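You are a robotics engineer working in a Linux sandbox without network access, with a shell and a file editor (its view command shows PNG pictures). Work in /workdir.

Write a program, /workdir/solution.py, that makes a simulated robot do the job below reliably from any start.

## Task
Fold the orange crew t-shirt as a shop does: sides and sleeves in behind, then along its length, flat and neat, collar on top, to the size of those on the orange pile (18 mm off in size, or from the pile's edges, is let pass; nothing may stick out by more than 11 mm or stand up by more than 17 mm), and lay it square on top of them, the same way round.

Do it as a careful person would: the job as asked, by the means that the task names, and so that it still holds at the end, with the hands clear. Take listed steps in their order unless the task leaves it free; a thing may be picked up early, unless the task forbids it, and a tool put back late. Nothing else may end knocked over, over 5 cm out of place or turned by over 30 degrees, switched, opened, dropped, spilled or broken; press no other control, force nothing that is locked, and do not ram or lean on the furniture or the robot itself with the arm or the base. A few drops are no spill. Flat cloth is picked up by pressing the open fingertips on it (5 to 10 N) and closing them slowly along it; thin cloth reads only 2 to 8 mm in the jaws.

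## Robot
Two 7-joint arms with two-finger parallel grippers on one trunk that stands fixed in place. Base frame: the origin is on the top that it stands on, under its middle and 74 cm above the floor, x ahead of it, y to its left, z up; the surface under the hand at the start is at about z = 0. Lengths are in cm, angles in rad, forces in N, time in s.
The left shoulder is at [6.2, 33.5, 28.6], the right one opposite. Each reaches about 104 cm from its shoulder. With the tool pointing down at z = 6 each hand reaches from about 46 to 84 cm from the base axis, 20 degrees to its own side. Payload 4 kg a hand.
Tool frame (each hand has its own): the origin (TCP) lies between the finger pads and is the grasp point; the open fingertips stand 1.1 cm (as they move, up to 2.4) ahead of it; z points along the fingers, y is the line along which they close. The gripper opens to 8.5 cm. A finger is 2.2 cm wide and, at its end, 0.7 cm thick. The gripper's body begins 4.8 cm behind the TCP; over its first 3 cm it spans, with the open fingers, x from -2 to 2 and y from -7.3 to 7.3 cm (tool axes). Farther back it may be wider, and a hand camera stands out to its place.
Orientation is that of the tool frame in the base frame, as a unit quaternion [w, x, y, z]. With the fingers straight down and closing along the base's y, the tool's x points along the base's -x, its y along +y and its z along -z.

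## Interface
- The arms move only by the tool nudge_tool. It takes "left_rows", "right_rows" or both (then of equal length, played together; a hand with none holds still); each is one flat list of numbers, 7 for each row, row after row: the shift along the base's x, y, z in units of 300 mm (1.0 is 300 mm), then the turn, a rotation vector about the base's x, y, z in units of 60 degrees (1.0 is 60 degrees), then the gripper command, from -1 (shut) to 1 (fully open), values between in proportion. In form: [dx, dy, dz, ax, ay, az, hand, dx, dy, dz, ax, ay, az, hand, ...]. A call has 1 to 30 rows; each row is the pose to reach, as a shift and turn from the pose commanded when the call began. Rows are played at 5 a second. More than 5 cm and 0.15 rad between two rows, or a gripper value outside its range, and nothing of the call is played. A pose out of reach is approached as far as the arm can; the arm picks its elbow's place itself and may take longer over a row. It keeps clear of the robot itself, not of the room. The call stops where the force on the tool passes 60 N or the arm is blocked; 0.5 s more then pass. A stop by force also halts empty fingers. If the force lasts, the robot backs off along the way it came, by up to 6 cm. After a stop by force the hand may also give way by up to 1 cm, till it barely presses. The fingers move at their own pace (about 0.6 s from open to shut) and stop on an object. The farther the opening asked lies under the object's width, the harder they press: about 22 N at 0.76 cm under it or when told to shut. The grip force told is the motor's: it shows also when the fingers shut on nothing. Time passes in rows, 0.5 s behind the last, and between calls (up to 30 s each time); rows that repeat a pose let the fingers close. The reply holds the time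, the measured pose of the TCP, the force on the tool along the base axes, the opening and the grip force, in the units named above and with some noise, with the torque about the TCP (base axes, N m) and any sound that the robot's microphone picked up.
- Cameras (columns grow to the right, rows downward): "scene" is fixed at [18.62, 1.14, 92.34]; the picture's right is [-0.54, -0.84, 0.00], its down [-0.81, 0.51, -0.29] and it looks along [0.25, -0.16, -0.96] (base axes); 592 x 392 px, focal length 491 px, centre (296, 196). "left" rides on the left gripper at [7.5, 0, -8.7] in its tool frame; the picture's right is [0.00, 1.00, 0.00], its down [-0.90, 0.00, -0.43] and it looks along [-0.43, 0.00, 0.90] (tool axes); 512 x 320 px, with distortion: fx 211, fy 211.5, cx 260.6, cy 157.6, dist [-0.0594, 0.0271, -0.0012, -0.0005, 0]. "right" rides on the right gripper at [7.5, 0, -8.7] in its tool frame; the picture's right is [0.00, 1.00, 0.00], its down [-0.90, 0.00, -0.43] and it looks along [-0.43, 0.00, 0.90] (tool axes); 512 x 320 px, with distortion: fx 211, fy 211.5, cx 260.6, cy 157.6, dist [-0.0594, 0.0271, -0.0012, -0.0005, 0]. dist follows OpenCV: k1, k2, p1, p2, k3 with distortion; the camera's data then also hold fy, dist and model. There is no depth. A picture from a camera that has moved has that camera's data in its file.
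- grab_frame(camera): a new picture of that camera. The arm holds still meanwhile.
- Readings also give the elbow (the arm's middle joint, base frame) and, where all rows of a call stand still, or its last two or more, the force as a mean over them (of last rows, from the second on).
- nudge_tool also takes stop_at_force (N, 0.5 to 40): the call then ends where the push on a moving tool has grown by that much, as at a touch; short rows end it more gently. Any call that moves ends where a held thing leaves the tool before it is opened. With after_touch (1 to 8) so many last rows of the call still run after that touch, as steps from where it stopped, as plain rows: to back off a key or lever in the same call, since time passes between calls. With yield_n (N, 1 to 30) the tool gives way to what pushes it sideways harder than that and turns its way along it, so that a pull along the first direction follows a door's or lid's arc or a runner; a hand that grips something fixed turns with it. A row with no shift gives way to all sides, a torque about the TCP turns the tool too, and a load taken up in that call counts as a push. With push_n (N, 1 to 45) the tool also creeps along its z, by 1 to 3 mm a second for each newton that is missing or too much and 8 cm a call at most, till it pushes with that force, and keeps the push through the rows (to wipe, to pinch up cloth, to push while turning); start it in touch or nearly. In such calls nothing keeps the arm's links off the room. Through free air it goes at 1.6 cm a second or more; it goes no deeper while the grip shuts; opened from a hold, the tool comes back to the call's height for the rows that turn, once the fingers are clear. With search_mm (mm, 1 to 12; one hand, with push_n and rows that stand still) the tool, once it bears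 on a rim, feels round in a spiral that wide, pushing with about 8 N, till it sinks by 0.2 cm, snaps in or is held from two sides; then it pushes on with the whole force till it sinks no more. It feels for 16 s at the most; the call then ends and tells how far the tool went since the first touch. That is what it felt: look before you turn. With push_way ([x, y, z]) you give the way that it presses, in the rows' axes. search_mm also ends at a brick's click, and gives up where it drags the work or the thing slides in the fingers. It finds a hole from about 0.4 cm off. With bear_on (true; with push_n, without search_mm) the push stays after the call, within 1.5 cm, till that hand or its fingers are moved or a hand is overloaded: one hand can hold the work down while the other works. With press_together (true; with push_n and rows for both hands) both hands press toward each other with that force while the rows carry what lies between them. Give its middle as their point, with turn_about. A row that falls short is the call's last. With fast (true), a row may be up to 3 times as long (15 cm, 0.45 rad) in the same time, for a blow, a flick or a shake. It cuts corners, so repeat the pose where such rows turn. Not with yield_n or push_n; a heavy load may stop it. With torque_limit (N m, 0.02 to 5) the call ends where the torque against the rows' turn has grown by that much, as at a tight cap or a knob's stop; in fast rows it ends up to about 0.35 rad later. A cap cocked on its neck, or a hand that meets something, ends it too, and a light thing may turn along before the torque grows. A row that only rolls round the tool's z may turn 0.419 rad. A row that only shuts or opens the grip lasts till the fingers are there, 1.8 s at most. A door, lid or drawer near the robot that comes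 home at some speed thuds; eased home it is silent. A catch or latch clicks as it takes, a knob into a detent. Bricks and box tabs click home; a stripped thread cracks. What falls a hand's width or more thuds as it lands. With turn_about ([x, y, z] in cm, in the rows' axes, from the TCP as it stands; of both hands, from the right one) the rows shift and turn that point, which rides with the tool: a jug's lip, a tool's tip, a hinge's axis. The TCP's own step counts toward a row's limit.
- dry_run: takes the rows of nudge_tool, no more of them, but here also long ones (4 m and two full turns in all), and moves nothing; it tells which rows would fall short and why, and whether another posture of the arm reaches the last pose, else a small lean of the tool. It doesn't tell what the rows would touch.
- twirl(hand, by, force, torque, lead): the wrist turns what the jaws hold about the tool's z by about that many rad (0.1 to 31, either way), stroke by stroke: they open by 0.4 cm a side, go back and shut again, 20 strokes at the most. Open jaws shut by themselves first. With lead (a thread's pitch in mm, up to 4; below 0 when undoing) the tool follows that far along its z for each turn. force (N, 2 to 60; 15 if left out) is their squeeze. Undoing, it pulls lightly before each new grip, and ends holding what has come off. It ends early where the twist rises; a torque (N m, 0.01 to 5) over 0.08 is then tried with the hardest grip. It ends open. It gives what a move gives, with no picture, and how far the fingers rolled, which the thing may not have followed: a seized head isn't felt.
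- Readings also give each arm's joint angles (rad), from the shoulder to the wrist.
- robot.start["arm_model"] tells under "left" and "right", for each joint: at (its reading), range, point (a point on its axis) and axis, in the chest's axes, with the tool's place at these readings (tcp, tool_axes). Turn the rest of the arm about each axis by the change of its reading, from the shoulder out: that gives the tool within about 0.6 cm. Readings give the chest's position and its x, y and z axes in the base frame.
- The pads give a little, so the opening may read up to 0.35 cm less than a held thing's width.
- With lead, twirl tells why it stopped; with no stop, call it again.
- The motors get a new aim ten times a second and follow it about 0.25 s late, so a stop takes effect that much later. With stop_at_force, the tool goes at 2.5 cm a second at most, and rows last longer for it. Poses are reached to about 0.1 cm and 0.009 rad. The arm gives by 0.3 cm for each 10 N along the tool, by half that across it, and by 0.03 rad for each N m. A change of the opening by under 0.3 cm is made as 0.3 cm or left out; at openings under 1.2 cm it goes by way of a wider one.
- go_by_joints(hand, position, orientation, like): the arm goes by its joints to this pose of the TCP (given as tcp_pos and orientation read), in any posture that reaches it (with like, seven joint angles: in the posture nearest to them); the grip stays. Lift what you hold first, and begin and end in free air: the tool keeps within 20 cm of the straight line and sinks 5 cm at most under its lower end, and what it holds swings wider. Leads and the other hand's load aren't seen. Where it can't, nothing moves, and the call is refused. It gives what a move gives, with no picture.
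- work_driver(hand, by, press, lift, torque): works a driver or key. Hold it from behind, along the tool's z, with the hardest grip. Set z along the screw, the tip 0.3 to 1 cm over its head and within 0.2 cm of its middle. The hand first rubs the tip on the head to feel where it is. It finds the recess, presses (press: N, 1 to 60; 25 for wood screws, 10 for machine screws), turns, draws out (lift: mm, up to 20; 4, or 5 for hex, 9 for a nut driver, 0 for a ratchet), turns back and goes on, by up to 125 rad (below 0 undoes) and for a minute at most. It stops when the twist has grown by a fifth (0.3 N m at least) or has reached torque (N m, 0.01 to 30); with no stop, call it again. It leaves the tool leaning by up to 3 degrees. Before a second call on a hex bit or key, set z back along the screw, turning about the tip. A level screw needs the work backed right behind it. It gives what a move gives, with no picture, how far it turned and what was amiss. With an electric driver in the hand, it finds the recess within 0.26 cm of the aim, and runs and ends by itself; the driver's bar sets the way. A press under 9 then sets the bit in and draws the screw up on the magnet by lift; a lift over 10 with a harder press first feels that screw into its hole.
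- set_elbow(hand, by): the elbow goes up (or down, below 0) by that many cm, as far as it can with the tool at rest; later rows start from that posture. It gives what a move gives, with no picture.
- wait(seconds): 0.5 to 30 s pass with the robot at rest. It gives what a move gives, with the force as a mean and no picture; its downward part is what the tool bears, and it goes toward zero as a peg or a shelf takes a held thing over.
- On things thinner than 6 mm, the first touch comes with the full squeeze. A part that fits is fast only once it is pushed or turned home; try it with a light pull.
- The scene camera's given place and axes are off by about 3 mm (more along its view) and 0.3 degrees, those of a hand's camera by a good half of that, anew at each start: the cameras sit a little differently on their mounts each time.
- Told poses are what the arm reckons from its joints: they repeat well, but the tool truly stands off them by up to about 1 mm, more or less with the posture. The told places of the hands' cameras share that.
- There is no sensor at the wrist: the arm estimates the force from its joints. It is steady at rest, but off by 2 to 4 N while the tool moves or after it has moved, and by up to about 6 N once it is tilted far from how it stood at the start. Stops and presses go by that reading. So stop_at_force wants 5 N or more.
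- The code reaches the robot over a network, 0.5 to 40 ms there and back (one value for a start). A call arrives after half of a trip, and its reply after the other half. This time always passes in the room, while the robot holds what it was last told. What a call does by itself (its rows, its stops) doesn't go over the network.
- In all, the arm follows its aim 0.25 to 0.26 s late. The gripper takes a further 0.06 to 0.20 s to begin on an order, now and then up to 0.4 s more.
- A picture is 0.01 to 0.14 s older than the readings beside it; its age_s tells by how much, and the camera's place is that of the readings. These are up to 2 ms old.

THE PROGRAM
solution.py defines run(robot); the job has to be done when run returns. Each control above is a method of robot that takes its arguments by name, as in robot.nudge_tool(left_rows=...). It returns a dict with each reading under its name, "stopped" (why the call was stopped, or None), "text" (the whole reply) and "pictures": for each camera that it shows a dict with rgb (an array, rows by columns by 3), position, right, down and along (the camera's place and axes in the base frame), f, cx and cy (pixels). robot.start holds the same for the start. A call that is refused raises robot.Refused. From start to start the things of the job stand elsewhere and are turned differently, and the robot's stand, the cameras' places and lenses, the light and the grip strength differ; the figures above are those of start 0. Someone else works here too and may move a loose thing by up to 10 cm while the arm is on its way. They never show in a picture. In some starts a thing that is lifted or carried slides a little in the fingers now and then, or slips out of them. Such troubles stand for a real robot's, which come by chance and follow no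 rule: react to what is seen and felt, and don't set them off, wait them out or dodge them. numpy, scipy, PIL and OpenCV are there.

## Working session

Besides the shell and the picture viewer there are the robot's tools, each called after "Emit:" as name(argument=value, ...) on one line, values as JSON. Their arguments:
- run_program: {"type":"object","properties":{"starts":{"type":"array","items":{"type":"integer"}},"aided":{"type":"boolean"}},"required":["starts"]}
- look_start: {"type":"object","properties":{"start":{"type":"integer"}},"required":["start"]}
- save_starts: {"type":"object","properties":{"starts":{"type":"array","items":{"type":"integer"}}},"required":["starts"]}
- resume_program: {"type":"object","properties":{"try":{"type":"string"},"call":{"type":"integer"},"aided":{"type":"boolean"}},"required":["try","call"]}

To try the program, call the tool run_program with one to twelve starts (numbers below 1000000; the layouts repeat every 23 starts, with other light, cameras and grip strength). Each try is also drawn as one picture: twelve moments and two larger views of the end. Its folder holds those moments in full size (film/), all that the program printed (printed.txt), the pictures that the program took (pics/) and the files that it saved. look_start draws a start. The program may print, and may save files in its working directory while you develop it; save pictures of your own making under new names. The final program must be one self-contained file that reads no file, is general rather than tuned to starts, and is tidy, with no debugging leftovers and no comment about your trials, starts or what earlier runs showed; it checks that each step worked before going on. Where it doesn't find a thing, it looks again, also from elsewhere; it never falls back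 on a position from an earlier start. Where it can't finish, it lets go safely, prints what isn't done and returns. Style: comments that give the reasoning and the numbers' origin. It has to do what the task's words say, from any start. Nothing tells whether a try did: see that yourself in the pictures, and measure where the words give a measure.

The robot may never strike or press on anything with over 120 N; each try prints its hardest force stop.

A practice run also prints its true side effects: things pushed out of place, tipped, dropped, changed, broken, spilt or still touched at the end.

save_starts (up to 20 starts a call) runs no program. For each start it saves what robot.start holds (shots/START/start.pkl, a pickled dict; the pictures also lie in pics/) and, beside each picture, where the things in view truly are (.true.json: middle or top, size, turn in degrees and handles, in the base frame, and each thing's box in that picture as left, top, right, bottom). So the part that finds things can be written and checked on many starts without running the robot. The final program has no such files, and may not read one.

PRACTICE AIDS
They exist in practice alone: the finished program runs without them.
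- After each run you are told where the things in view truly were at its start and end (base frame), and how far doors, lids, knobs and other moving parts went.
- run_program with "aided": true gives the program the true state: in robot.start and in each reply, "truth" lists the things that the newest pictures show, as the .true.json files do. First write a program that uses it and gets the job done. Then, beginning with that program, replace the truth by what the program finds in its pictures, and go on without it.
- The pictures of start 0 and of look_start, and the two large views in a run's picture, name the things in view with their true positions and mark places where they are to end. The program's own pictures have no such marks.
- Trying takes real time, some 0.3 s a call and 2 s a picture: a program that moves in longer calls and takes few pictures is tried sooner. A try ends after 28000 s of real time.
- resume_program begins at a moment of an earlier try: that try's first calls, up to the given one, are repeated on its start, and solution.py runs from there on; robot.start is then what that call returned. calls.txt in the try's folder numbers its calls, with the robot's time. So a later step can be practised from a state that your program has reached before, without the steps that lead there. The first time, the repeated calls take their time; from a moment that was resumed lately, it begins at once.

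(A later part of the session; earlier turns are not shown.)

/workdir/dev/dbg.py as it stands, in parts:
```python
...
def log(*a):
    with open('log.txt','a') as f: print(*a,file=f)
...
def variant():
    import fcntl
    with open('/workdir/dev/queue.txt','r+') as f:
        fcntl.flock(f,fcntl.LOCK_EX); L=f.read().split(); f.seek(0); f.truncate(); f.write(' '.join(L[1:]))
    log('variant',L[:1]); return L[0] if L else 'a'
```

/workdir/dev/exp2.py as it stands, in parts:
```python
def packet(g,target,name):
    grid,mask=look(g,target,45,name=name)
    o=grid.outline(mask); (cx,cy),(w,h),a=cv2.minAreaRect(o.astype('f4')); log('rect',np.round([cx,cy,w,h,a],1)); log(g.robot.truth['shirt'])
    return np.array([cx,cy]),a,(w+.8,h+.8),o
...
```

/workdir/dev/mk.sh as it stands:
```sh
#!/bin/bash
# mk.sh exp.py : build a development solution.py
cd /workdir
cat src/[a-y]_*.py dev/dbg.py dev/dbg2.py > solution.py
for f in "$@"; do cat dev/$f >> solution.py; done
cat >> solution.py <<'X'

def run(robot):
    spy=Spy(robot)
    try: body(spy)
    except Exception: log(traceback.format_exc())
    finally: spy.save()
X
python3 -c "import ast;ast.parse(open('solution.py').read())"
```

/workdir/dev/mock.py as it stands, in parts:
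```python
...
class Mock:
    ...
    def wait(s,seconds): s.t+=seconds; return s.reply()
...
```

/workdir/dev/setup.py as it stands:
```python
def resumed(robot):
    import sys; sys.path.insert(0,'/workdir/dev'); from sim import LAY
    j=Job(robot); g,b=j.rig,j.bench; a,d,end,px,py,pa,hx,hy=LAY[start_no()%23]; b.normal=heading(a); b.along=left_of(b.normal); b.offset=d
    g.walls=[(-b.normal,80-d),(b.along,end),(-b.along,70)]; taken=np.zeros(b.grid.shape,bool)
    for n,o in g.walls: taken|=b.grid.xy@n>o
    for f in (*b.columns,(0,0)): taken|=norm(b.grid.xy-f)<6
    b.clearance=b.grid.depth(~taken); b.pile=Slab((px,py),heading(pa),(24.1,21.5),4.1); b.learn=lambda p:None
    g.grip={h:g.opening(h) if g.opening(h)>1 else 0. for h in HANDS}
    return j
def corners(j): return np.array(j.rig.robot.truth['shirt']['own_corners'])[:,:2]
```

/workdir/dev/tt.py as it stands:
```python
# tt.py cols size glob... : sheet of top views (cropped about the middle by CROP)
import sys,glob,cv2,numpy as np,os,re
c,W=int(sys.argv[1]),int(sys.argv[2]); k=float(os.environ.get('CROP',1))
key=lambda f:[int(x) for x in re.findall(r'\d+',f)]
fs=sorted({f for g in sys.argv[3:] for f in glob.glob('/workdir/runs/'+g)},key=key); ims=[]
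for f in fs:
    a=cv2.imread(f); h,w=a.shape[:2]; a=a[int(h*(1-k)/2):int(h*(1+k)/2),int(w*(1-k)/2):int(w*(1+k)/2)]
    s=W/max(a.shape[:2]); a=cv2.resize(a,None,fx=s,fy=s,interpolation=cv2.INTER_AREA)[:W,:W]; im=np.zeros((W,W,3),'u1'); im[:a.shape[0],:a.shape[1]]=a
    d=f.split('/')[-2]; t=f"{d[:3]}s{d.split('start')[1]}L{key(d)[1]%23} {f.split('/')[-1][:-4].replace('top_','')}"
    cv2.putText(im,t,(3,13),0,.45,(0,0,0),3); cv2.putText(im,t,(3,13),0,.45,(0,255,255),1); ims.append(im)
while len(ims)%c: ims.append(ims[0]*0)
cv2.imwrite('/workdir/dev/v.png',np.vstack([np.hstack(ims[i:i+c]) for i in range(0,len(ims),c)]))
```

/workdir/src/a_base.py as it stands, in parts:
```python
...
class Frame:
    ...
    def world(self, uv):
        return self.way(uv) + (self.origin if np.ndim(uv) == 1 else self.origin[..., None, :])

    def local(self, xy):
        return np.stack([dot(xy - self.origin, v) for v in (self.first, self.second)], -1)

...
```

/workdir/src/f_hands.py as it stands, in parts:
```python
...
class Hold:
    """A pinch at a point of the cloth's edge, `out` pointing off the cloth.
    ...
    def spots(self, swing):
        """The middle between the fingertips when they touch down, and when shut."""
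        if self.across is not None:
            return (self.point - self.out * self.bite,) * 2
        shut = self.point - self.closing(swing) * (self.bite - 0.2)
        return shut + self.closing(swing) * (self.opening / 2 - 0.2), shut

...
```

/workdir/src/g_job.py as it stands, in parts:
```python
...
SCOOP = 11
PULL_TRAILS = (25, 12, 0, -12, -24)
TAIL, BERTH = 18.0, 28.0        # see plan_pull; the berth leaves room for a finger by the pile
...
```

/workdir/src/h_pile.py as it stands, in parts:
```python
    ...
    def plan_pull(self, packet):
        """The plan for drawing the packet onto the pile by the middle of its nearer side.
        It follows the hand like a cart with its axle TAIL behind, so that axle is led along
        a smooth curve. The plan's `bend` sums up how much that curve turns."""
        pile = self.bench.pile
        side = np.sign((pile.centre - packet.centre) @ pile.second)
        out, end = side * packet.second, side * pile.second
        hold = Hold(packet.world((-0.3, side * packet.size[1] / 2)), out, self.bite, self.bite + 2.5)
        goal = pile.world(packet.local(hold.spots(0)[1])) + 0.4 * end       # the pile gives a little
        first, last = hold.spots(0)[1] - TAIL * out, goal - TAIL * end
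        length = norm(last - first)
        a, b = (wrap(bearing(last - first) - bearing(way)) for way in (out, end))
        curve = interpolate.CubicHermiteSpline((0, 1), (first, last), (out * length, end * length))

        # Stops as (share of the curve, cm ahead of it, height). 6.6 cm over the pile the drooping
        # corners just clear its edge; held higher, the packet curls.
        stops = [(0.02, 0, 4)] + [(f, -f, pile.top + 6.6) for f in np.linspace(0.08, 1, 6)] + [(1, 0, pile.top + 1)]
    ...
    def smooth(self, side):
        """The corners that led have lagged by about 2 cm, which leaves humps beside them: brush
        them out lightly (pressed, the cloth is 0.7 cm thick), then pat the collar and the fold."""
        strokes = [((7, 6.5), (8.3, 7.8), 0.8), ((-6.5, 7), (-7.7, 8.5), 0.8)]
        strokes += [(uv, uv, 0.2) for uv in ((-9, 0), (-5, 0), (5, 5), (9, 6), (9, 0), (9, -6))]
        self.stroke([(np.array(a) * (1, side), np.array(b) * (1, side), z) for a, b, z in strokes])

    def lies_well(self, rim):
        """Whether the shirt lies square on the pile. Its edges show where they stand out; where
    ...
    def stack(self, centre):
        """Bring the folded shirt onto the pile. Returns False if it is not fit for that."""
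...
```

View /workdir/dev/v.png

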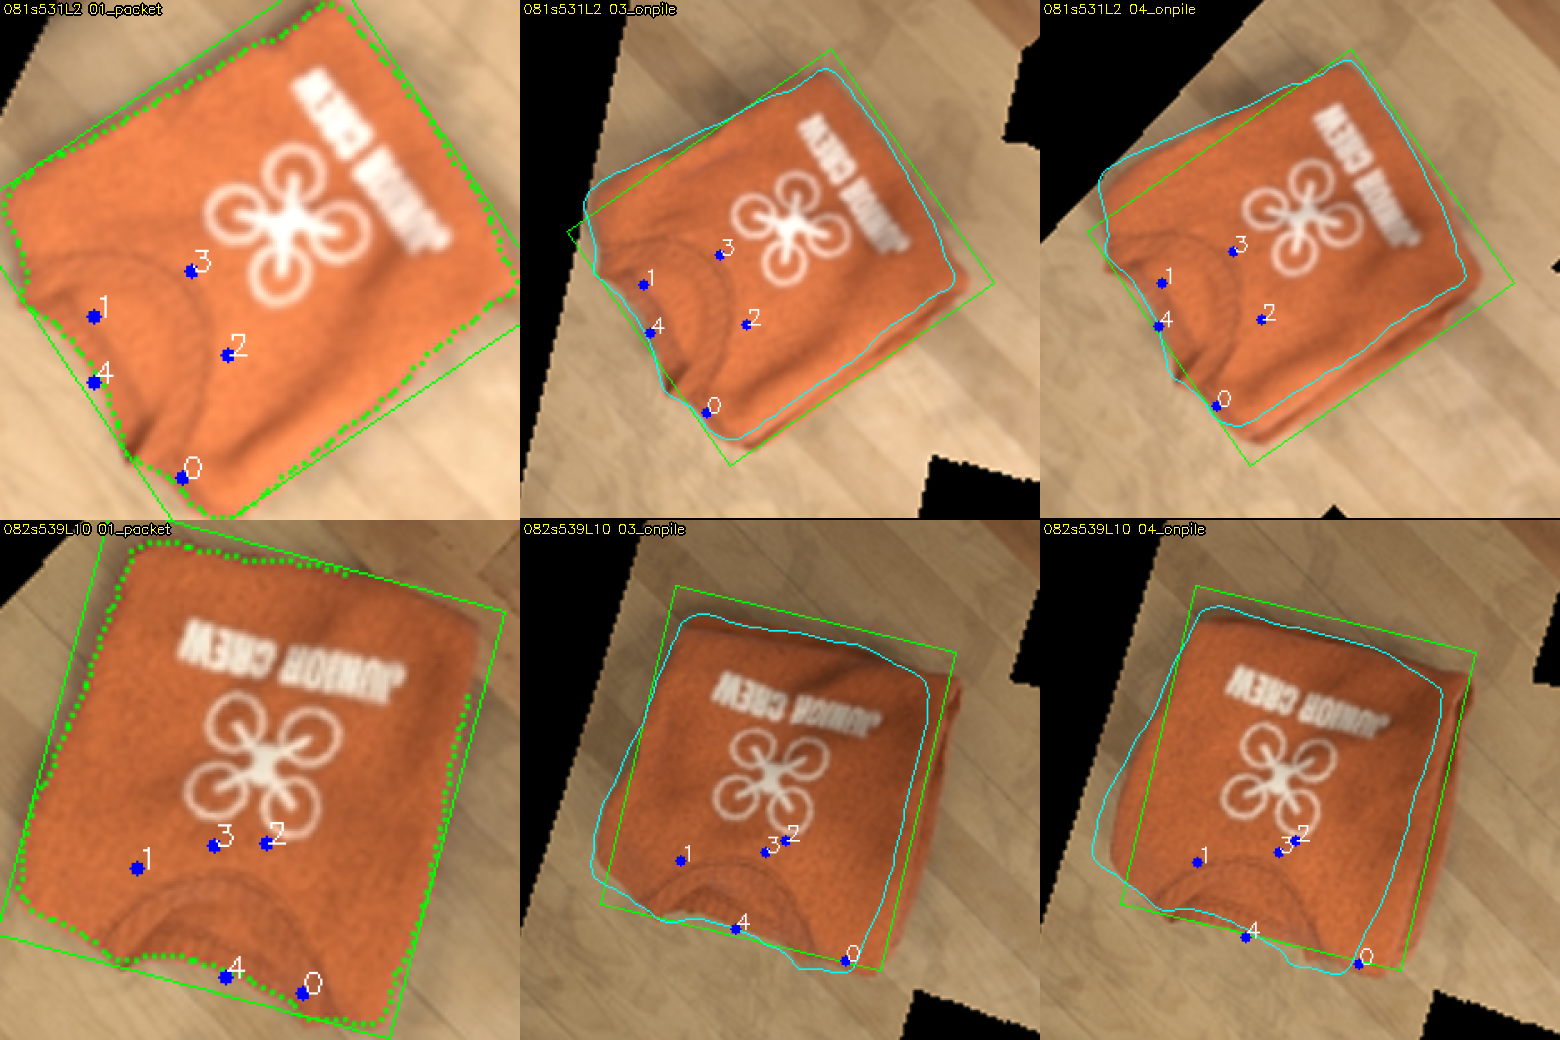

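View /workdir/runs/082_start539/film.png

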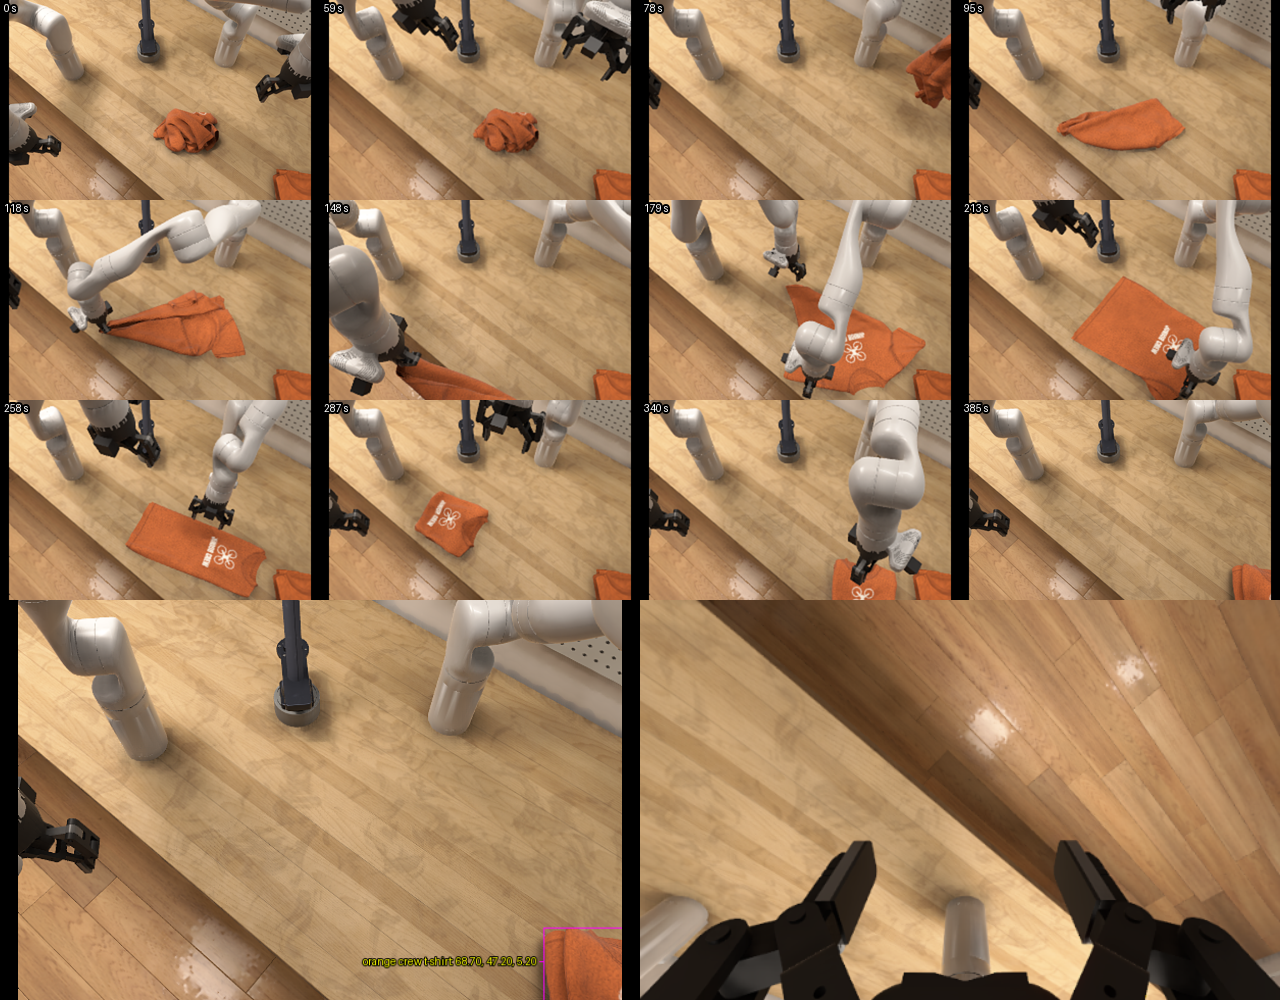

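```bash
cd /workdir; grep -h -E 'onpile' runs/07[78]_*/log.txt; python3 - <<'E'
import sys; sys.path.insert(0,'dev'); from ed import *
H='src/h_pile.py'
sub(H,"goal = pile.world(packet.local(hold.spots(0)[1])) + 0.4 * end       # the pile gives a little","goal = pile.world(packet.local(hold.spots(0)[1]) + (0.3, 0))")
sub(H,"Hold(packet.world((-0.3, side","Hold(packet.world((GRIP_U, side")
sub(G,"PULL_TRAILS = ","GRIP_U = -0.3\nPULL_TRAILS = ")
sub(H,"[((7, 6.5), (8.3, 7.8), 0.8), ((-6.5, 7), (-7.7, 8.5), 0.8)]","[((7, 6.2), (8.3, 7.6), 0.8)]")
sub(H,"((-9, 0), (-5, 0), (5, 5), (9, 6), (9, 0), (9, -6))","((-6, 6), (-9, 0), (-5, 0), (5, 5), (9, 6), (9, 0), (9, -6))")
E
cat > dev/exp19.py <<'E'
def body(robot):
    global SCOOP,GRIP_U
    v=variant().split(','); SCOOP=float(v[0]); GRIP_U=float(v[2])
    j=resumed(robot); j.rig.block=j.bench.pile; j.tucks=4; j.bite=float(v[1])
    c=np.array(robot.truth['shirt']['centre'][:2])
    r=j.stack(c); log('RESULT',r, r and j.lies_well(j.placed)); robot.wait(seconds=.5)
E
dev/mk.sh setup.py exp19.py; echo "11,4,-0.3 11,3.2,0.7 11,3.2,0.7" > dev/queue.txt
```

```text
NOTE onpile [-0.4, 1.2, 1.0, 0.4] [-11.6, -12.9, -12.7, -8.7] -2.1 0.93 cpu 2
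NOTE onpile [-0.8, 1.1, 1.3, 0.7] [-0.9, -0.6, 1.6, 1.2] -5.0 0.93 cpu 2
NOTE onpile [-0.4, 1.4, 0.7, 0.2] [-11.6, -12.9, -12.7, -8.7] -2.3 0.93 cpu 2
NOTE onpile [-0.8, 1.2, 1.5, 0.7] [-1.1, -0.6, 1.8, 1.2] -4.7 0.93 cpu 3
```

Emit:
resume_program(try="080_start539", call=149, aided=true)

```text
start 539: the program ran to its end; ended at 385 s after 21 calls; force stops 0; side effects: none; picture: runs/083_start539/film.png
truly, at the start (base frame, cm): orange crew t-shirt middle [38.3, 12.0, 3.0], its own corners (two of the hem, then the upper outer ends) [[43.2, 5.6, 0.2], [40.9, 13.6, 0.5], [44.5, 18.0, 0.1], [37.2, 1.5, 0.1]], the middle of its top edge [32.0, 20.0, 0.9], 18% lying open; folded orange t-shirt middle [69.5, 47.1, 3.1], turned 78.0 degrees; folded orange t-shirt middle [68.5, 46.8, 1.0], turned 75.0 degrees
truly, at the end (base frame, cm): orange crew t-shirt middle [69.4, 46.3, 5.2], its own corners (two of the hem, then the upper outer ends) [[56.5, 42.0, 4.8], [63.8, 54.9, 4.4], [65.7, 46.8, 5.8], [64.5, 47.9, 4.7]], the middle of its top edge [58.6, 50.2, 4.5], 29% lying open; folded orange t-shirt middle [69.5, 47.3, 3.1], turned 77.0 degrees
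```

Emit:
resume_program(try="080_start539", call=149, aided=true)

```text
start 539: the program ran to its end; ended at 389 s after 21 calls; force stops 0; side effects: none; picture: runs/084_start539/film.png
truly, at the start (base frame, cm): orange crew t-shirt middle [38.3, 12.0, 3.0], its own corners (two of the hem, then the upper outer ends) [[43.2, 5.6, 0.2], [40.9, 13.6, 0.5], [44.5, 18.0, 0.1], [37.2, 1.5, 0.1]], the middle of its top edge [32.0, 20.0, 0.9], 18% lying open; folded orange t-shirt middle [69.5, 47.1, 3.1], turned 78.0 degrees; folded orange t-shirt middle [68.5, 46.8, 1.0], turned 75.0 degrees
truly, at the end (base frame, cm): orange crew t-shirt middle [69.5, 46.5, 5.3], its own corners (two of the hem, then the upper outer ends) [[56.3, 42.3, 4.7], [64.3, 51.3, 4.3], [65.5, 47.1, 6.0], [64.6, 48.2, 5.1]], the middle of its top edge [60.7, 50.0, 4.3], 28% lying open; folded orange t-shirt middle [69.5, 47.1, 3.1], turned 78.0 degrees
```

Emit:
resume_program(try="080_start531", call=139, aided=true)

```text
start 531: the program ran to its end; ended at 364 s after 21 calls; force stops 0; side effects: none; picture: runs/085_start531/film.png
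truly, at the start (base frame, cm): orange crew t-shirt middle [51.8, 32.3, 3.0], its own corners (two of the hem, then the upper outer ends) [[55.1, 25.0, 0.2], [54.7, 33.3, 0.5], [59.2, 36.8, 0.1], [48.4, 22.4, 0.1]], the middle of its top edge [47.4, 41.5, 0.9], 18% lying open; folded orange t-shirt middle [68.1, 52.4, 3.1], turned 36.0 degrees; folded orange t-shirt middle [67.7, 53.4, 1.0], turned 33.0 degrees
truly, at the end (base frame, cm): orange crew t-shirt middle [68.7, 50.8, 5.2], its own corners (two of the hem, then the upper outer ends) [[55.3, 54.8, 5.0], [65.1, 58.2, 4.3], [63.3, 53.0, 4.7], [67.9, 55.5, 5.8]], the middle of its top edge [62.7, 60.8, 4.4], 28% lying open; folded orange t-shirt middle [68.3, 52.6, 3.1], turned 37.0 degrees; folded orange t-shirt middle [67.8, 53.4, 1.0], turned 34.0 degrees
```

```bash
cd /workdir; for d in runs/08[345]_*; do echo == $d; grep -E 'variant|^#[89] nudge|TRUTH|onpile|RESULT|Error|Trouble' $d/log.txt | cut -c1-230; done; CROP=0.65 python3 dev/tt.py 3 450 '08[345]_*/top_04*'
```

```text
== runs/083_start539
variant ['11,4,-0.3']
#8 nudge  t=352.1 real=14 l:[64.4, 26.9, 3.2] F[2.2, 2.3, 9.7] o0.6 
#9 nudge  t=356.2 real=36 l:[70.8, 55.2, 7.8] F[1.2, -0.4, 2.4] o0.53 
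TRUTH c [-0.  -1.2] top 8.1 corners [[10.5, -11.1], [9.2, 8.8], [-8.2, 11.4], [-11.5, -11.5]] own [[-11.5, -8.2], [-7.2, 6.2], [-3.7, -1.6], [-5.0, -0.6], [-11.0, 0.3]] pile moved [-0.2 -0.1]
NOTE onpile [0.2, 1.4, -1.2, 1.2] [0.8, -0.8, -0.7, 1.6] -0.7 0.92 cpu 2
TRUTH c [ 0.1 -1. ] top 7.4 corners [[11.3, -10.7], [9.5, 9.7], [-8.5, 11.7], [-11.4, -11.4]] own [[-11.5, -8.1], [-7.3, 6.1], [-3.6, -1.3], [-5.0, -0.5], [-11.3, 0.4]] pile moved [-0.2 -0.1]
NOTE onpile [0.2, 1.0, -0.8, 1.3] [0.4, -0.8, 0.1, 2.4] -4.2 0.93 cpu 3
RESULT True True
== runs/084_start539
variant ['11,3.2,0.7']
#8 nudge  t=354.1 real=14 l:[64.9, 27.4, 3.1] F[-0.2, 2.0, 9.4] o0.43 
#9 nudge  t=358.4 real=40 l:[71.5, 56.4, 7.7] F[1.8, -1.5, 0.2] o0.43 
TRUTH c [-0.  -0.8] top 8.3 corners [[9.6, -11.4], [9.5, 9.2], [-5.5, 11.4], [-11.8, -10.9]] own [[-11.9, -7.5], [-6.0, 3.0], [-4.1, -1.1], [-4.9, 0.2], [-9.3, 0.9]] pile moved [-0.1 -0.3]
NOTE onpile [0.3, 1.5, -1.1, 1.8] [1.1, -0.9, -0.9, 2.0] -2.3 0.92 cpu 2
TRUTH c [ 0.1 -0.6] top 7.6 corners [[10.3, -11.2], [10.4, 9.3], [-6.0, 11.4], [-11.8, -10.7]] own [[-11.9, -7.4], [-6.0, 3.0], [-3.9, -0.8], [-5.0, 0.1], [-9.2, 1.0]] pile moved [-0.1 -0.3]
NOTE onpile [-0.0, 1.5, -0.8, 1.7] [0.5, -0.9, 0.3, 2.7] -5.1 0.93 cpu 3
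RESULT True True
== runs/085_start531
variant ['11,3.2,0.7']
#8 nudge  t=333.1 real=15 l:[52.6, 40.0, 3.0] F[3.8, 1.3, 12.9] o0.6 
#9 nudge  t=337.1 real=35 l:[75.1, 56.0, 7.5] F[0.3, -0.7, 0.5] o0.48 
TRUTH c [ 1.4 -0.9] top 8.3 corners [[11.4, 10.0], [-9.3, 5.9], [-8.9, -12.8], [11.6, -10.7]] own [[-9.7, -9.2], [-6.6, 0.9], [-3.6, -3.8], [-2.9, 1.7], [-9.8, -0.0]] pile moved [-0.2 -0. ]
NOTE onpile [-0.9, 1.6, 0.3, 1.1] [-0.4, -0.4, 0.3, 0.9] 3.2 0.92 cpu 2
TRUTH c [ 1.7 -0.8] top 7.8 corners [[12.0, 9.9], [-9.9, 6.5], [-8.9, -12.6], [12.0, -10.5]] own [[-9.6, -9.1], [-6.4, 0.8], [-3.3, -3.8], [-2.6, 1.4], [-9.9, 0.5]] pile moved [-0.2 -0. ]
NOTE onpile [-0.9, 1.5, 0.8, 0.8] [-1.1, -1.3, 1.2, 1.8] 1.5 0.92 cpu 3
RESULT True True
```

View /workdir/dev/v.png

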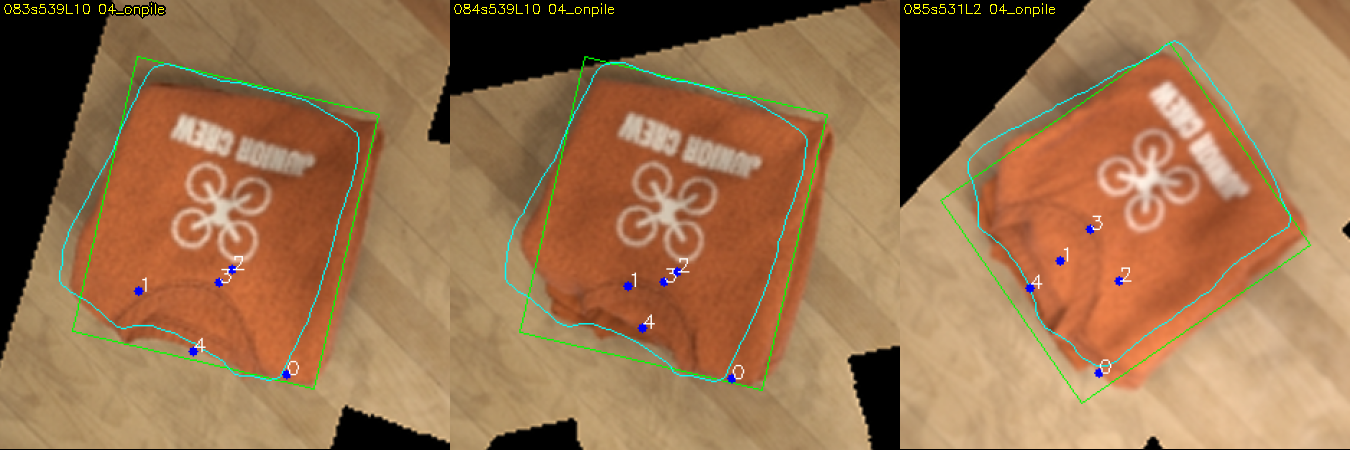

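```bash
cd /workdir; echo "11,4.8,-1.0 11,4.8,-1.0" > dev/queue.txt
```

```text
(no output)
```

Emit:
resume_program(try="080_start539", call=149, aided=true)

```text
start 539: the program ran to its end; ended at 388 s after 21 calls; force stops 0; side effects: none; picture: runs/086_start539/film.png
truly, at the start (base frame, cm): orange crew t-shirt middle [38.3, 12.0, 3.0], its own corners (two of the hem, then the upper outer ends) [[43.2, 5.6, 0.2], [40.9, 13.6, 0.5], [44.5, 18.0, 0.1], [37.2, 1.5, 0.1]], the middle of its top edge [32.0, 20.0, 0.9], 18% lying open; folded orange t-shirt middle [69.5, 47.1, 3.1], turned 78.0 degrees; folded orange t-shirt middle [68.5, 46.8, 1.0], turned 75.0 degrees
truly, at the end (base frame, cm): orange crew t-shirt middle [68.8, 46.9, 5.3], its own corners (two of the hem, then the upper outer ends) [[56.0, 44.0, 4.4], [62.4, 56.3, 4.3], [65.2, 47.2, 5.6], [64.7, 49.1, 4.6]], the middle of its top edge [58.0, 51.0, 4.3], 29% lying open; folded orange t-shirt middle [69.5, 47.3, 3.1], turned 77.0 degrees; folded orange t-shirt middle [68.5, 47.0, 1.0], turned 75.0 degrees
```

Emit:
resume_program(try="080_start531", call=139, aided=true)

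```text
start 531: the program ran to its end; ended at 365 s after 21 calls; force stops 0; side effects: none; picture: runs/087_start531/film.png
truly, at the start (base frame, cm): orange crew t-shirt middle [51.8, 32.3, 3.0], its own corners (two of the hem, then the upper outer ends) [[55.1, 25.0, 0.2], [54.7, 33.3, 0.5], [59.2, 36.8, 0.1], [48.4, 22.4, 0.1]], the middle of its top edge [47.4, 41.5, 0.9], 18% lying open; folded orange t-shirt middle [68.1, 52.4, 3.1], turned 36.0 degrees; folded orange t-shirt middle [67.7, 53.4, 1.0], turned 33.0 degrees
truly, at the end (base frame, cm): orange crew t-shirt middle [70.0, 51.9, 5.2], its own corners (two of the hem, then the upper outer ends) [[57.3, 56.6, 5.0], [66.9, 63.3, 4.3], [64.3, 53.9, 4.9], [69.4, 56.4, 5.0]], the middle of its top edge [63.1, 61.3, 4.4], 28% lying open; folded orange t-shirt middle [68.1, 52.4, 3.1], turned 36.0 degrees; folded orange t-shirt middle [67.7, 53.4, 1.0], turned 33.0 degrees
```

```bash
cd /workdir; for d in runs/08[67]_*; do echo == $d; grep -E 'variant|^#[89] nudge|TRUTH|onpile|RESULT|Error|Trouble' $d/log.txt | cut -c1-230; done; CROP=0.65 python3 dev/tt.py 4 400 '08[67]_*/top_0[34]*'
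```

```text
== runs/086_start539
variant ['11,4.8,-1.0']
#8 nudge  t=354.6 real=14 l:[62.9, 26.3, 3.1] F[0.5, 1.0, 11.1] o0.89 
#9 nudge  t=358.7 real=36 l:[69.5, 55.3, 7.7] F[0.9, -1.0, 0.7] o0.84 
TRUTH c [-0.6 -0.8] top 8.7 corners [[9.4, -11.6], [9.0, 8.7], [-8.9, 11.4], [-11.7, -11.2]] own [[-12.3, -6.4], [-8.6, 7.0], [-4.1, -1.2], [-5.1, 0.8], [-11.8, 1.0]] pile moved [-0.2 -0.1]
NOTE onpile [1.1, 2.1, -1.1, 1.3] [1.4, 0.1, -0.8, 1.5] -4.6 0.93 cpu 2
TRUTH c [-0.6 -0.5] top 7.4 corners [[9.9, -11.0], [9.2, 8.9], [-9.1, 11.9], [-11.9, -11.1]] own [[-12.4, -6.3], [-8.9, 7.2], [-4.2, -1.1], [-5.1, 0.7], [-12.0, 1.0]] pile moved [-0.2 -0.1]
NOTE onpile [1.0, 1.3, -1.0, 1.6] [0.9, -0.5, 0.2, 2.8] -7.7 0.93 cpu 3
RESULT True False
== runs/087_start531
variant ['11,4.8,-1.0']
#8 nudge  t=333.3 real=13 l:[50.2, 40.4, 2.9] F[3.1, 0.7, 12.0] o0.88 
#9 nudge  t=337.2 real=43 l:[72.9, 56.4, 7.8] F[0.8, -0.4, 2.1] o0.8 
TRUTH c [1.2 0.8] top 8.2 corners [[11.3, 11.5], [-8.1, 11.8], [-9.0, -10.9], [11.3, -9.1]] own [[-9.8, -6.5], [-9.5, 4.7], [-3.7, -2.2], [-2.5, 3.3], [-10.4, 1.1]] pile moved [-0.1 -0.3]
NOTE onpile [-0.5, 0.2, 0.2, 1.3] [-0.4, -0.9, 0.4, 1.5] 4.1 0.91 cpu 2
TRUTH c [1.5 1.2] top 7.5 corners [[12.3, 11.6], [-8.7, 11.8], [-9.0, -10.7], [11.8, -8.6]] own [[-9.7, -6.3], [-9.5, 5.4], [-3.4, -2.2], [-2.5, 3.4], [-10.1, 1.2]] pile moved [-0.1 -0.3]
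NOTE onpile [-0.5, -0.0, 0.8, 1.5] [-1.1, -2.0, 1.0, 2.5] 2.8 0.92 cpu 3
RESULT True False
```

View /workdir/dev/v.png

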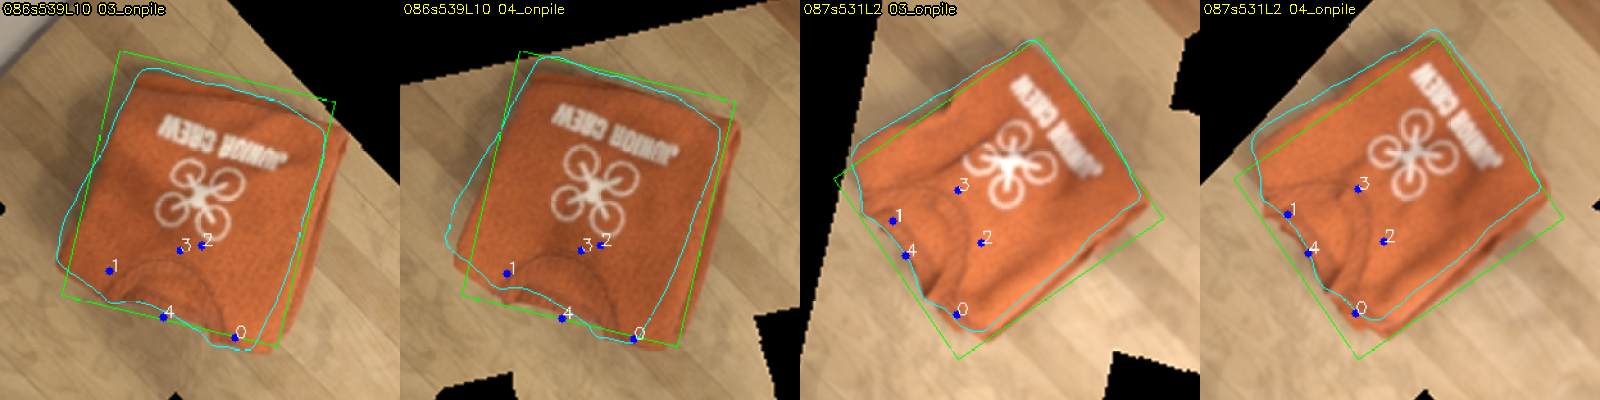

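```bash
cd /workdir; cat src/c_see.py; sed -n '/^def find_print/,$p' src/d_bench.py; cat dev/ed.py
```

```text
# -------------------------------------------------------------------- seeing

CELL = 0.25                         # cm for each cell of a top view

# The log of red over green does not change with shade. Over the bare top's, the
# cloth's is higher by 0.43 and the floor's by up to 0.18; the print's is lower.
# With that, the log of green over blue rises 0.6 times as much for cloth and floor
# alike; the white print's falls short of this by 0.18, a blurred edge's by 0.07.
CLOTH_RED, YELLOW_FOR_RED, PRINT_PALE = 0.43, 0.6, 0.18

# Where a hand's own open fingers show in its camera (pixels), with a margin.
OWN_FINGERS = np.array([(0, 262), (45, 243), (118, 228), (160, 182), (196, 182), (198, 228),
                        (180, 290), (342, 290), (324, 228), (326, 182), (362, 182), (404, 228),
                        (477, 243), (512, 256), (512, 320), (0, 320)])


class Picture:
    """A camera's picture, with the parts that show the robot masked out."""

    def __init__(self, data, camera, spheres):
        self.data, self.camera, self.rgb = data, camera, data["rgb"]
        self.eye = np.array(data["position"], float)
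        logs = np.log(cv2.GaussianBlur(self.rgb.astype(np.float32), (0, 0), 0.7) + 4)
        self.redness = logs[..., 0] - logs[..., 1]
        self.yellowness = logs[..., 1] - logs[..., 2]
        self.clear = np.ones(self.redness.shape, np.uint8)
        if camera in HANDS:
            cv2.fillPoly(self.clear, [OWN_FINGERS], 0)
        ball = unit([v for v in itertools.product((-1, 0, 1), repeat=3) if any(v)])
        for hand, centres in spheres.items():
            count = len(ARM_RADII) if hand == camera else len(RADII)
            for i in range(count):
                pair = [i, max(i - 1, 0)] if i < len(ARM_RADII) else [i]
                self.clear[self.covered(np.concatenate([centres[k] + ball * (RADII[k] + 1.2) for k in pair]))] = 0

    def covered(self, points):
        """The pixels that the hull of some points covers."""
        u, v = self.project(points)
        pixels, mask = np.c_[u, v][u > -9000], np.zeros(self.clear.shape, np.uint8)
        if len(pixels) > 2:
            cv2.fillConvexPoly(mask, cv2.convexHull(np.round(pixels).astype(np.int32)), 1)
        return mask > 0

    def project(self, points):
        """Pixel columns and rows of points; far outside for those not in front."""
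        c = self.data
        d = np.asarray(points, float) - self.eye
        depth = d @ np.array(c["along"])
        x, y = (d @ np.array(c[axis]) / np.maximum(depth, 1e-3) for axis in ("right", "down"))
        r2 = x * x + y * y
        bad = (depth < 1.0) | (r2 > 4.0)
        k1, k2, p1, p2, k3 = c.get("dist", [0.0] * 5)
        r2 = np.minimum(r2, 4.0)
        k = 1 + r2 * (k1 + r2 * (k2 + r2 * k3))
        u = c["f"] * (x * k + 2 * p1 * x * y + p2 * (r2 + 2 * x * x)) + c["cx"]
        v = c.get("fy", c["f"]) * (y * k + p1 * (r2 + 2 * y * y) + 2 * p2 * x * y) + c["cy"]
        return np.where(bad, -1e4, u).astype(np.float32), np.where(bad, -1e4, v).astype(np.float32)

    def sample(self, points, *layers):
        """Whether a 2-D array of points is seen, and the layers' values there."""
        u, v = self.project(points)
        rows, columns = self.clear.shape
        seen = (u > 1) & (u < columns - 2) & (v > 1) & (v < rows - 2)
        seen &= cv2.remap(self.clear, u, v, cv2.INTER_NEAREST) > 0
        return (seen, *(cv2.remap(layer, u, v, cv2.INTER_LINEAR) for layer in layers))

    def coarseness(self, points):
        """How many cm of a level plane go on one pixel at these points."""
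        d = points - self.eye
        return np.abs(d @ np.array(self.data["along"])) ** 1.5 / np.sqrt(np.abs(d[..., 2])) / self.data["f"]


class Grid:
    """Cells on a level plane: rows go along x, columns along y."""

    def __init__(self, low, high, cell=CELL):
        self.low, self.cell = np.array(low, float), cell
        self.xy = np.stack(np.meshgrid(*(np.arange(a, b, cell) for a, b in zip(low, high)),
                                       indexing="ij"), -1)
        self.shape = self.xy.shape[:2]

    def points(self, z):
        return np.concatenate([self.xy, np.full((*self.shape, 1), z)], -1)

    def read(self, layer, xy, order=1):
        index = (np.asarray(xy) - self.low) / self.cell
        return ndimage.map_coordinates(layer, np.moveaxis(index.reshape(-1, 2), -1, 0), np.float32,
                                       order=order, mode="nearest").reshape(index.shape[:-1])

    def depth(self, mask):
        """Signed distance to a mask's rim in cm, positive inside."""
        inside, outside = (cv2.distanceTransform(m.astype(np.uint8), cv2.DIST_L2, 5) for m in (mask, ~mask))
        return np.clip(np.where(mask, inside - 0.5, 0.5 - outside) * self.cell, -200, 200)

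    def disc(self, radius):
        n = 2 * int(round(radius / self.cell)) + 1
        return cv2.getStructuringElement(cv2.MORPH_ELLIPSE, (n, n))

    def morph(self, mask, operation, radius):
        return cv2.morphologyEx(mask.astype(np.uint8), operation, self.disc(radius)) > 0

    def piece(self, mask, xy):
        """The connected part of a mask that lies nearest to a point."""
        labels = ndimage.label(mask)[0]
        return labels == labels.flat[np.where(mask, norm(self.xy - xy), np.inf).argmin()]

    def outline(self, mask):
        contours = cv2.findContours(mask.astype(np.uint8), cv2.RETR_EXTERNAL, cv2.CHAIN_APPROX_NONE)[0]
        return max(contours, key=len)[:, 0, ::-1] * self.cell + self.low


class TopView:
    """Pictures laid together on a level plane: which cells are known, which show
    cloth, and how much print. `ignore` gives the corners of a thing to leave out."""

    def __init__(self, pictures, bench, centre, half, z, ignore=None, cell=CELL):
        self.pictures, self.z = pictures, z
        self.grid = grid = Grid(centre - half, centre + half, cell)
        points = grid.points(z)
        layers = []
        for pic in pictures:
            seen, red, yellow, rgb = pic.sample(points, pic.redness, pic.yellowness, pic.rgb)
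            if ignore is not None:
                seen &= pic.sample(points, pic.covered(ignore).astype(np.float32))[1] < 0.5
            red, yellow = (layer - wood for layer, wood in zip((red, yellow), bench.wood_colour(pic)))
            red = np.where(rgb[..., 0] > 240, np.maximum(red, yellow / YELLOW_FOR_RED), red)    # red is overexposed
            pale = (YELLOW_FOR_RED * red - yellow) * (rgb[..., 1] > 0.7 * np.median(pic.rgb[..., 1]))
            # A slanting view is as bad as a coarse one: it shifts whatever stands up.
            slant = norm(points[..., :2] - pic.eye[:2]) / (pic.eye[2] - z)
            unsure = 0.0 if pic.camera in HANDS else 0.15       # the scene camera is the worse mounted
            layers.append((red, pale, np.where(seen, pic.coarseness(points) + 0.25 * slant + unsure, np.inf)))
        reds, pales, coarse = (np.array(layer) for layer in zip(*layers))
        best = coarse.min(0)
        self.known = np.isfinite(best)
        # Cloth is where all good views show it; that drops the sides of raised folds.
        self.red = np.where(self.known, np.where(coarse <= 1.25 * best, reds, np.inf).min(0), 0.0)
        self.on_top = bench.depth(grid.xy) > 0
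        orange = grid.morph(self.red > CLOTH_RED * np.where(self.on_top, 0.5, 0.7), cv2.MORPH_OPEN, 0.5)
        # The print makes pale holes and notches in the orange.
        red, pale = (np.take_along_axis(layer, coarse.argmin(0)[None], 0)[0] for layer in (reds, pales))
        pale = grid.morph(self.known & (pale > 0.65 * PRINT_PALE), cv2.MORPH_OPEN, 0.5) & (grid.depth(orange) > -5)
        printed = ndimage.binary_propagation(pale & grid.morph(orange, cv2.MORPH_CLOSE, 3.0), mask=pale)
        self.cloth = ndimage.binary_fill_holes(grid.morph(orange | printed, cv2.MORPH_CLOSE, 1.0)) & self.known
        inner = grid.morph(self.cloth, cv2.MORPH_ERODE, 1.0) & (grid.depth(printed) > -4)
        self.print = np.clip((0.7 - red / CLOTH_RED) / 0.5, 0, 1) * (inner | printed)


def view_ways(arm, target, height, long_way=None):
    """Ways (as in Rig.trial) for the hand's camera to have the target in the middle
    of the picture's clear upper part (15 degrees over its axis), from as nearly
    straight above as may be and with `long_way` across the picture."""
    out = arm.outward(target)
    ups = heading(bearing(out) + np.array([0, 30, -30, 60, -60]))
    if long_way is not None:
        ups = heading(bearing(long_way) + np.array([90, -90, 70, -70, 110, -110]))
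    ways = []
    for up, back, aside in itertools.product(ups, (0, 8, -8, 16, -16, 26, 38), (0, 10, -10, 20, -20)):
        eye = at(target - out * back + left_of(out) * aside, height)
        sight = unit(at(target) - eye)
        right = unit(np.cross(sight, at(up)))
        z = spin(right, CAMERA_PITCH - 15) @ sight
        r = np.column_stack([np.cross(right, z), right, z])
        skew = 0 if long_way is None else abs(up @ long_way)
        ways.append(((back ** 2 + aside ** 2) / 800 + 0.5 * skew, [(eye - r @ CAMERA_PLACE, r)], None))
    return ways
def find_print(view, where):
    """The frame (as a Slab's) in which the print's pattern best matches the print that
    shows within a mask, and their correlation."""
    grid, uv = view.grid, Grid((-4, -9), (12, 9), 0.5).xy.reshape(-1, 2)
    shown, pattern = ndimage.gaussian_filter(view.print * where, 0.5 / grid.cell), print_pattern(uv)
    middle = np.average(grid.xy.reshape(-1, 2), 0, shown.ravel() + 1e-9)
    weight = np.average(uv, 0, pattern)

    def frame(pose):
        return facing(middle + pose[:2] - turned(weight, pose[2]), pose[2])

    def mismatch(pose):
        values = grid.read(shown, frame(pose).world(uv))
        return -unit(values - values.mean()) @ unit(pattern - pattern.mean())

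    first = min((np.array([0.0, 0.0, turn]) for turn in range(0, 360, 10)), key=mismatch)
    best = optimize.minimize(mismatch, first, method="Nelder-Mead", options={
        "initial_simplex": first + np.diag([1, 1, 5, 0])[:, :3], "xatol": 0.02})
    return frame(best.x), -best.fun


def find_slab(view, near=None, within=np.inf):
    """The place in a view that looks most like a folded shirt, and how much so
    (1 at best): cloth within the rectangle, none round it, the print in its place."""
    grid, step = view.grid, int(round(1.0 / view.grid.cell))
    cloth, printed = (cv2.blur(layer.astype(np.float32), (step, step))[::step, ::step]
                      for layer in (view.known * (2.0 * view.cloth - 1), view.print))
    xy = grid.xy[::step, ::step]
    kernel = Grid((-20, -20), (21, 21), 1.0).xy
    allowed = np.ones(cloth.shape, bool) if near is None else norm(xy - near) < within
    best = (-np.inf, None)
    for along in heading(np.arange(0, 360, 6)):
        slab = Slab((0, 0), along, SLAB_SIZE, view.z)
        d, pattern = slab.distance(kernel), print_pattern(slab.local(kernel))
        inside, ring = d < -0.5, (d > 0.5) & (d < 3)
        shape = 0.3 * inside / inside.sum() - 0.2 * ring / ring.sum()
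        pattern = (pattern - pattern[inside].mean()) * inside
        score = sum(cv2.filter2D(layer, -1, weights.astype(np.float32), borderType=cv2.BORDER_CONSTANT)
                    for layer, weights in ((cloth, shape), (printed, 0.5 * pattern / (pattern ** 2).sum())))
        k = np.unravel_index(np.where(allowed, score, -np.inf).argmax(), score.shape)
        if score[k] > best[0]:
            best = (score[k], Slab(xy[k], along, SLAB_SIZE, view.z))
    return best[1], best[0]


def fit_slab(view, slab):
    """Fit the rectangle to the cloth's outline: its sides give the direction, and
    the outer tenth of the outline on each side gives that side's place."""
    body = view.grid.morph(view.cloth | (slab.distance(view.grid.xy) < -2.5), cv2.MORPH_OPEN, 0.5)
    rim = view.grid.outline(view.grid.piece(body, slab.centre))
    rim = rim[(np.abs(slab.distance(rim)) < 3.5) & (view.grid.read(view.grid.depth(view.known), rim) > 1)]
    for _ in range(3):
        uv = slab.local(rim)
        slopes, bounds = [], np.zeros((2, 2))
        for axis, sign in itertools.product((0, 1), (-1, 1)):
            side = uv[(sign * uv[:, axis] > slab.size[axis] / 2 - 3.5)
                      & (np.abs(uv[:, 1 - axis]) < slab.size[1 - axis] / 2 - 3)]
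            if len(side) < 6 / view.grid.cell:
                bounds[axis, (sign + 1) // 2] = np.nan
                continue
            bounds[axis, (sign + 1) // 2] = sign * (np.percentile(sign * side[:, axis], 90) + view.grid.cell / 2)
            if (axis, sign) != (0, -1):             # the collar's end is not straight
                slopes.append(np.polyfit(side[:, 1 - axis], side[:, axis], 1)[0] * (1 if axis else -1))
        for axis in (0, 1):                         # a hidden side is taken from its opposite
            low, high = bounds[axis]
            if np.isnan(low) or np.isnan(high):
                middle = np.nan_to_num(np.fmax(low + slab.size[axis] / 2, high - slab.size[axis] / 2))
                bounds[axis] = middle + slab.size[axis] * np.array([-0.5, 0.5])
        along = turned(slab.along, np.degrees(np.mean(slopes)) if slopes else 0.0)
        slab = Slab(slab.world(bounds.mean(1)), along, bounds[:, 1] - bounds[:, 0], slab.top)
    return slab


def print_height(pictures, slab):
    """The height at which two pictures from different places agree on the print."""
    uv = Grid((-3, -8), (11, 8)).xy
    heights, agreement = np.arange(1.0, 12.0, 0.2), []
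    for z in heights:
        points = np.concatenate([slab.world(uv), np.full((*uv.shape[:2], 1), z)], -1)
        (seen_a, a), (seen_b, b) = (pic.sample(points, pic.redness) for pic in pictures)
        both = seen_a & seen_b
        agreement.append(np.corrcoef(a[both], b[both])[0, 1] if both.mean() > 0.5 else -1)
    return heights[np.argmax(agreement)], max(agreement)
def sub(p,a,b):
    p='/workdir/'+p; s=open(p).read(); assert s.count(a)==1,(p,a,s.count(a)); open(p,'w').write(s.replace(a,b))
def between(p,a,z,b):
    p='/workdir/'+p; s=open(p).read(); i=s.index(a); j=s.index(z,i) if z else len(s); open(p,'w').write(s[:i]+b+s[j:])
A,B,C,D,E,F,G=('src/'+n+'.py' for n in('a_base','b_rig','c_see','d_bench','e_shirt','f_hands','g_job'))
```

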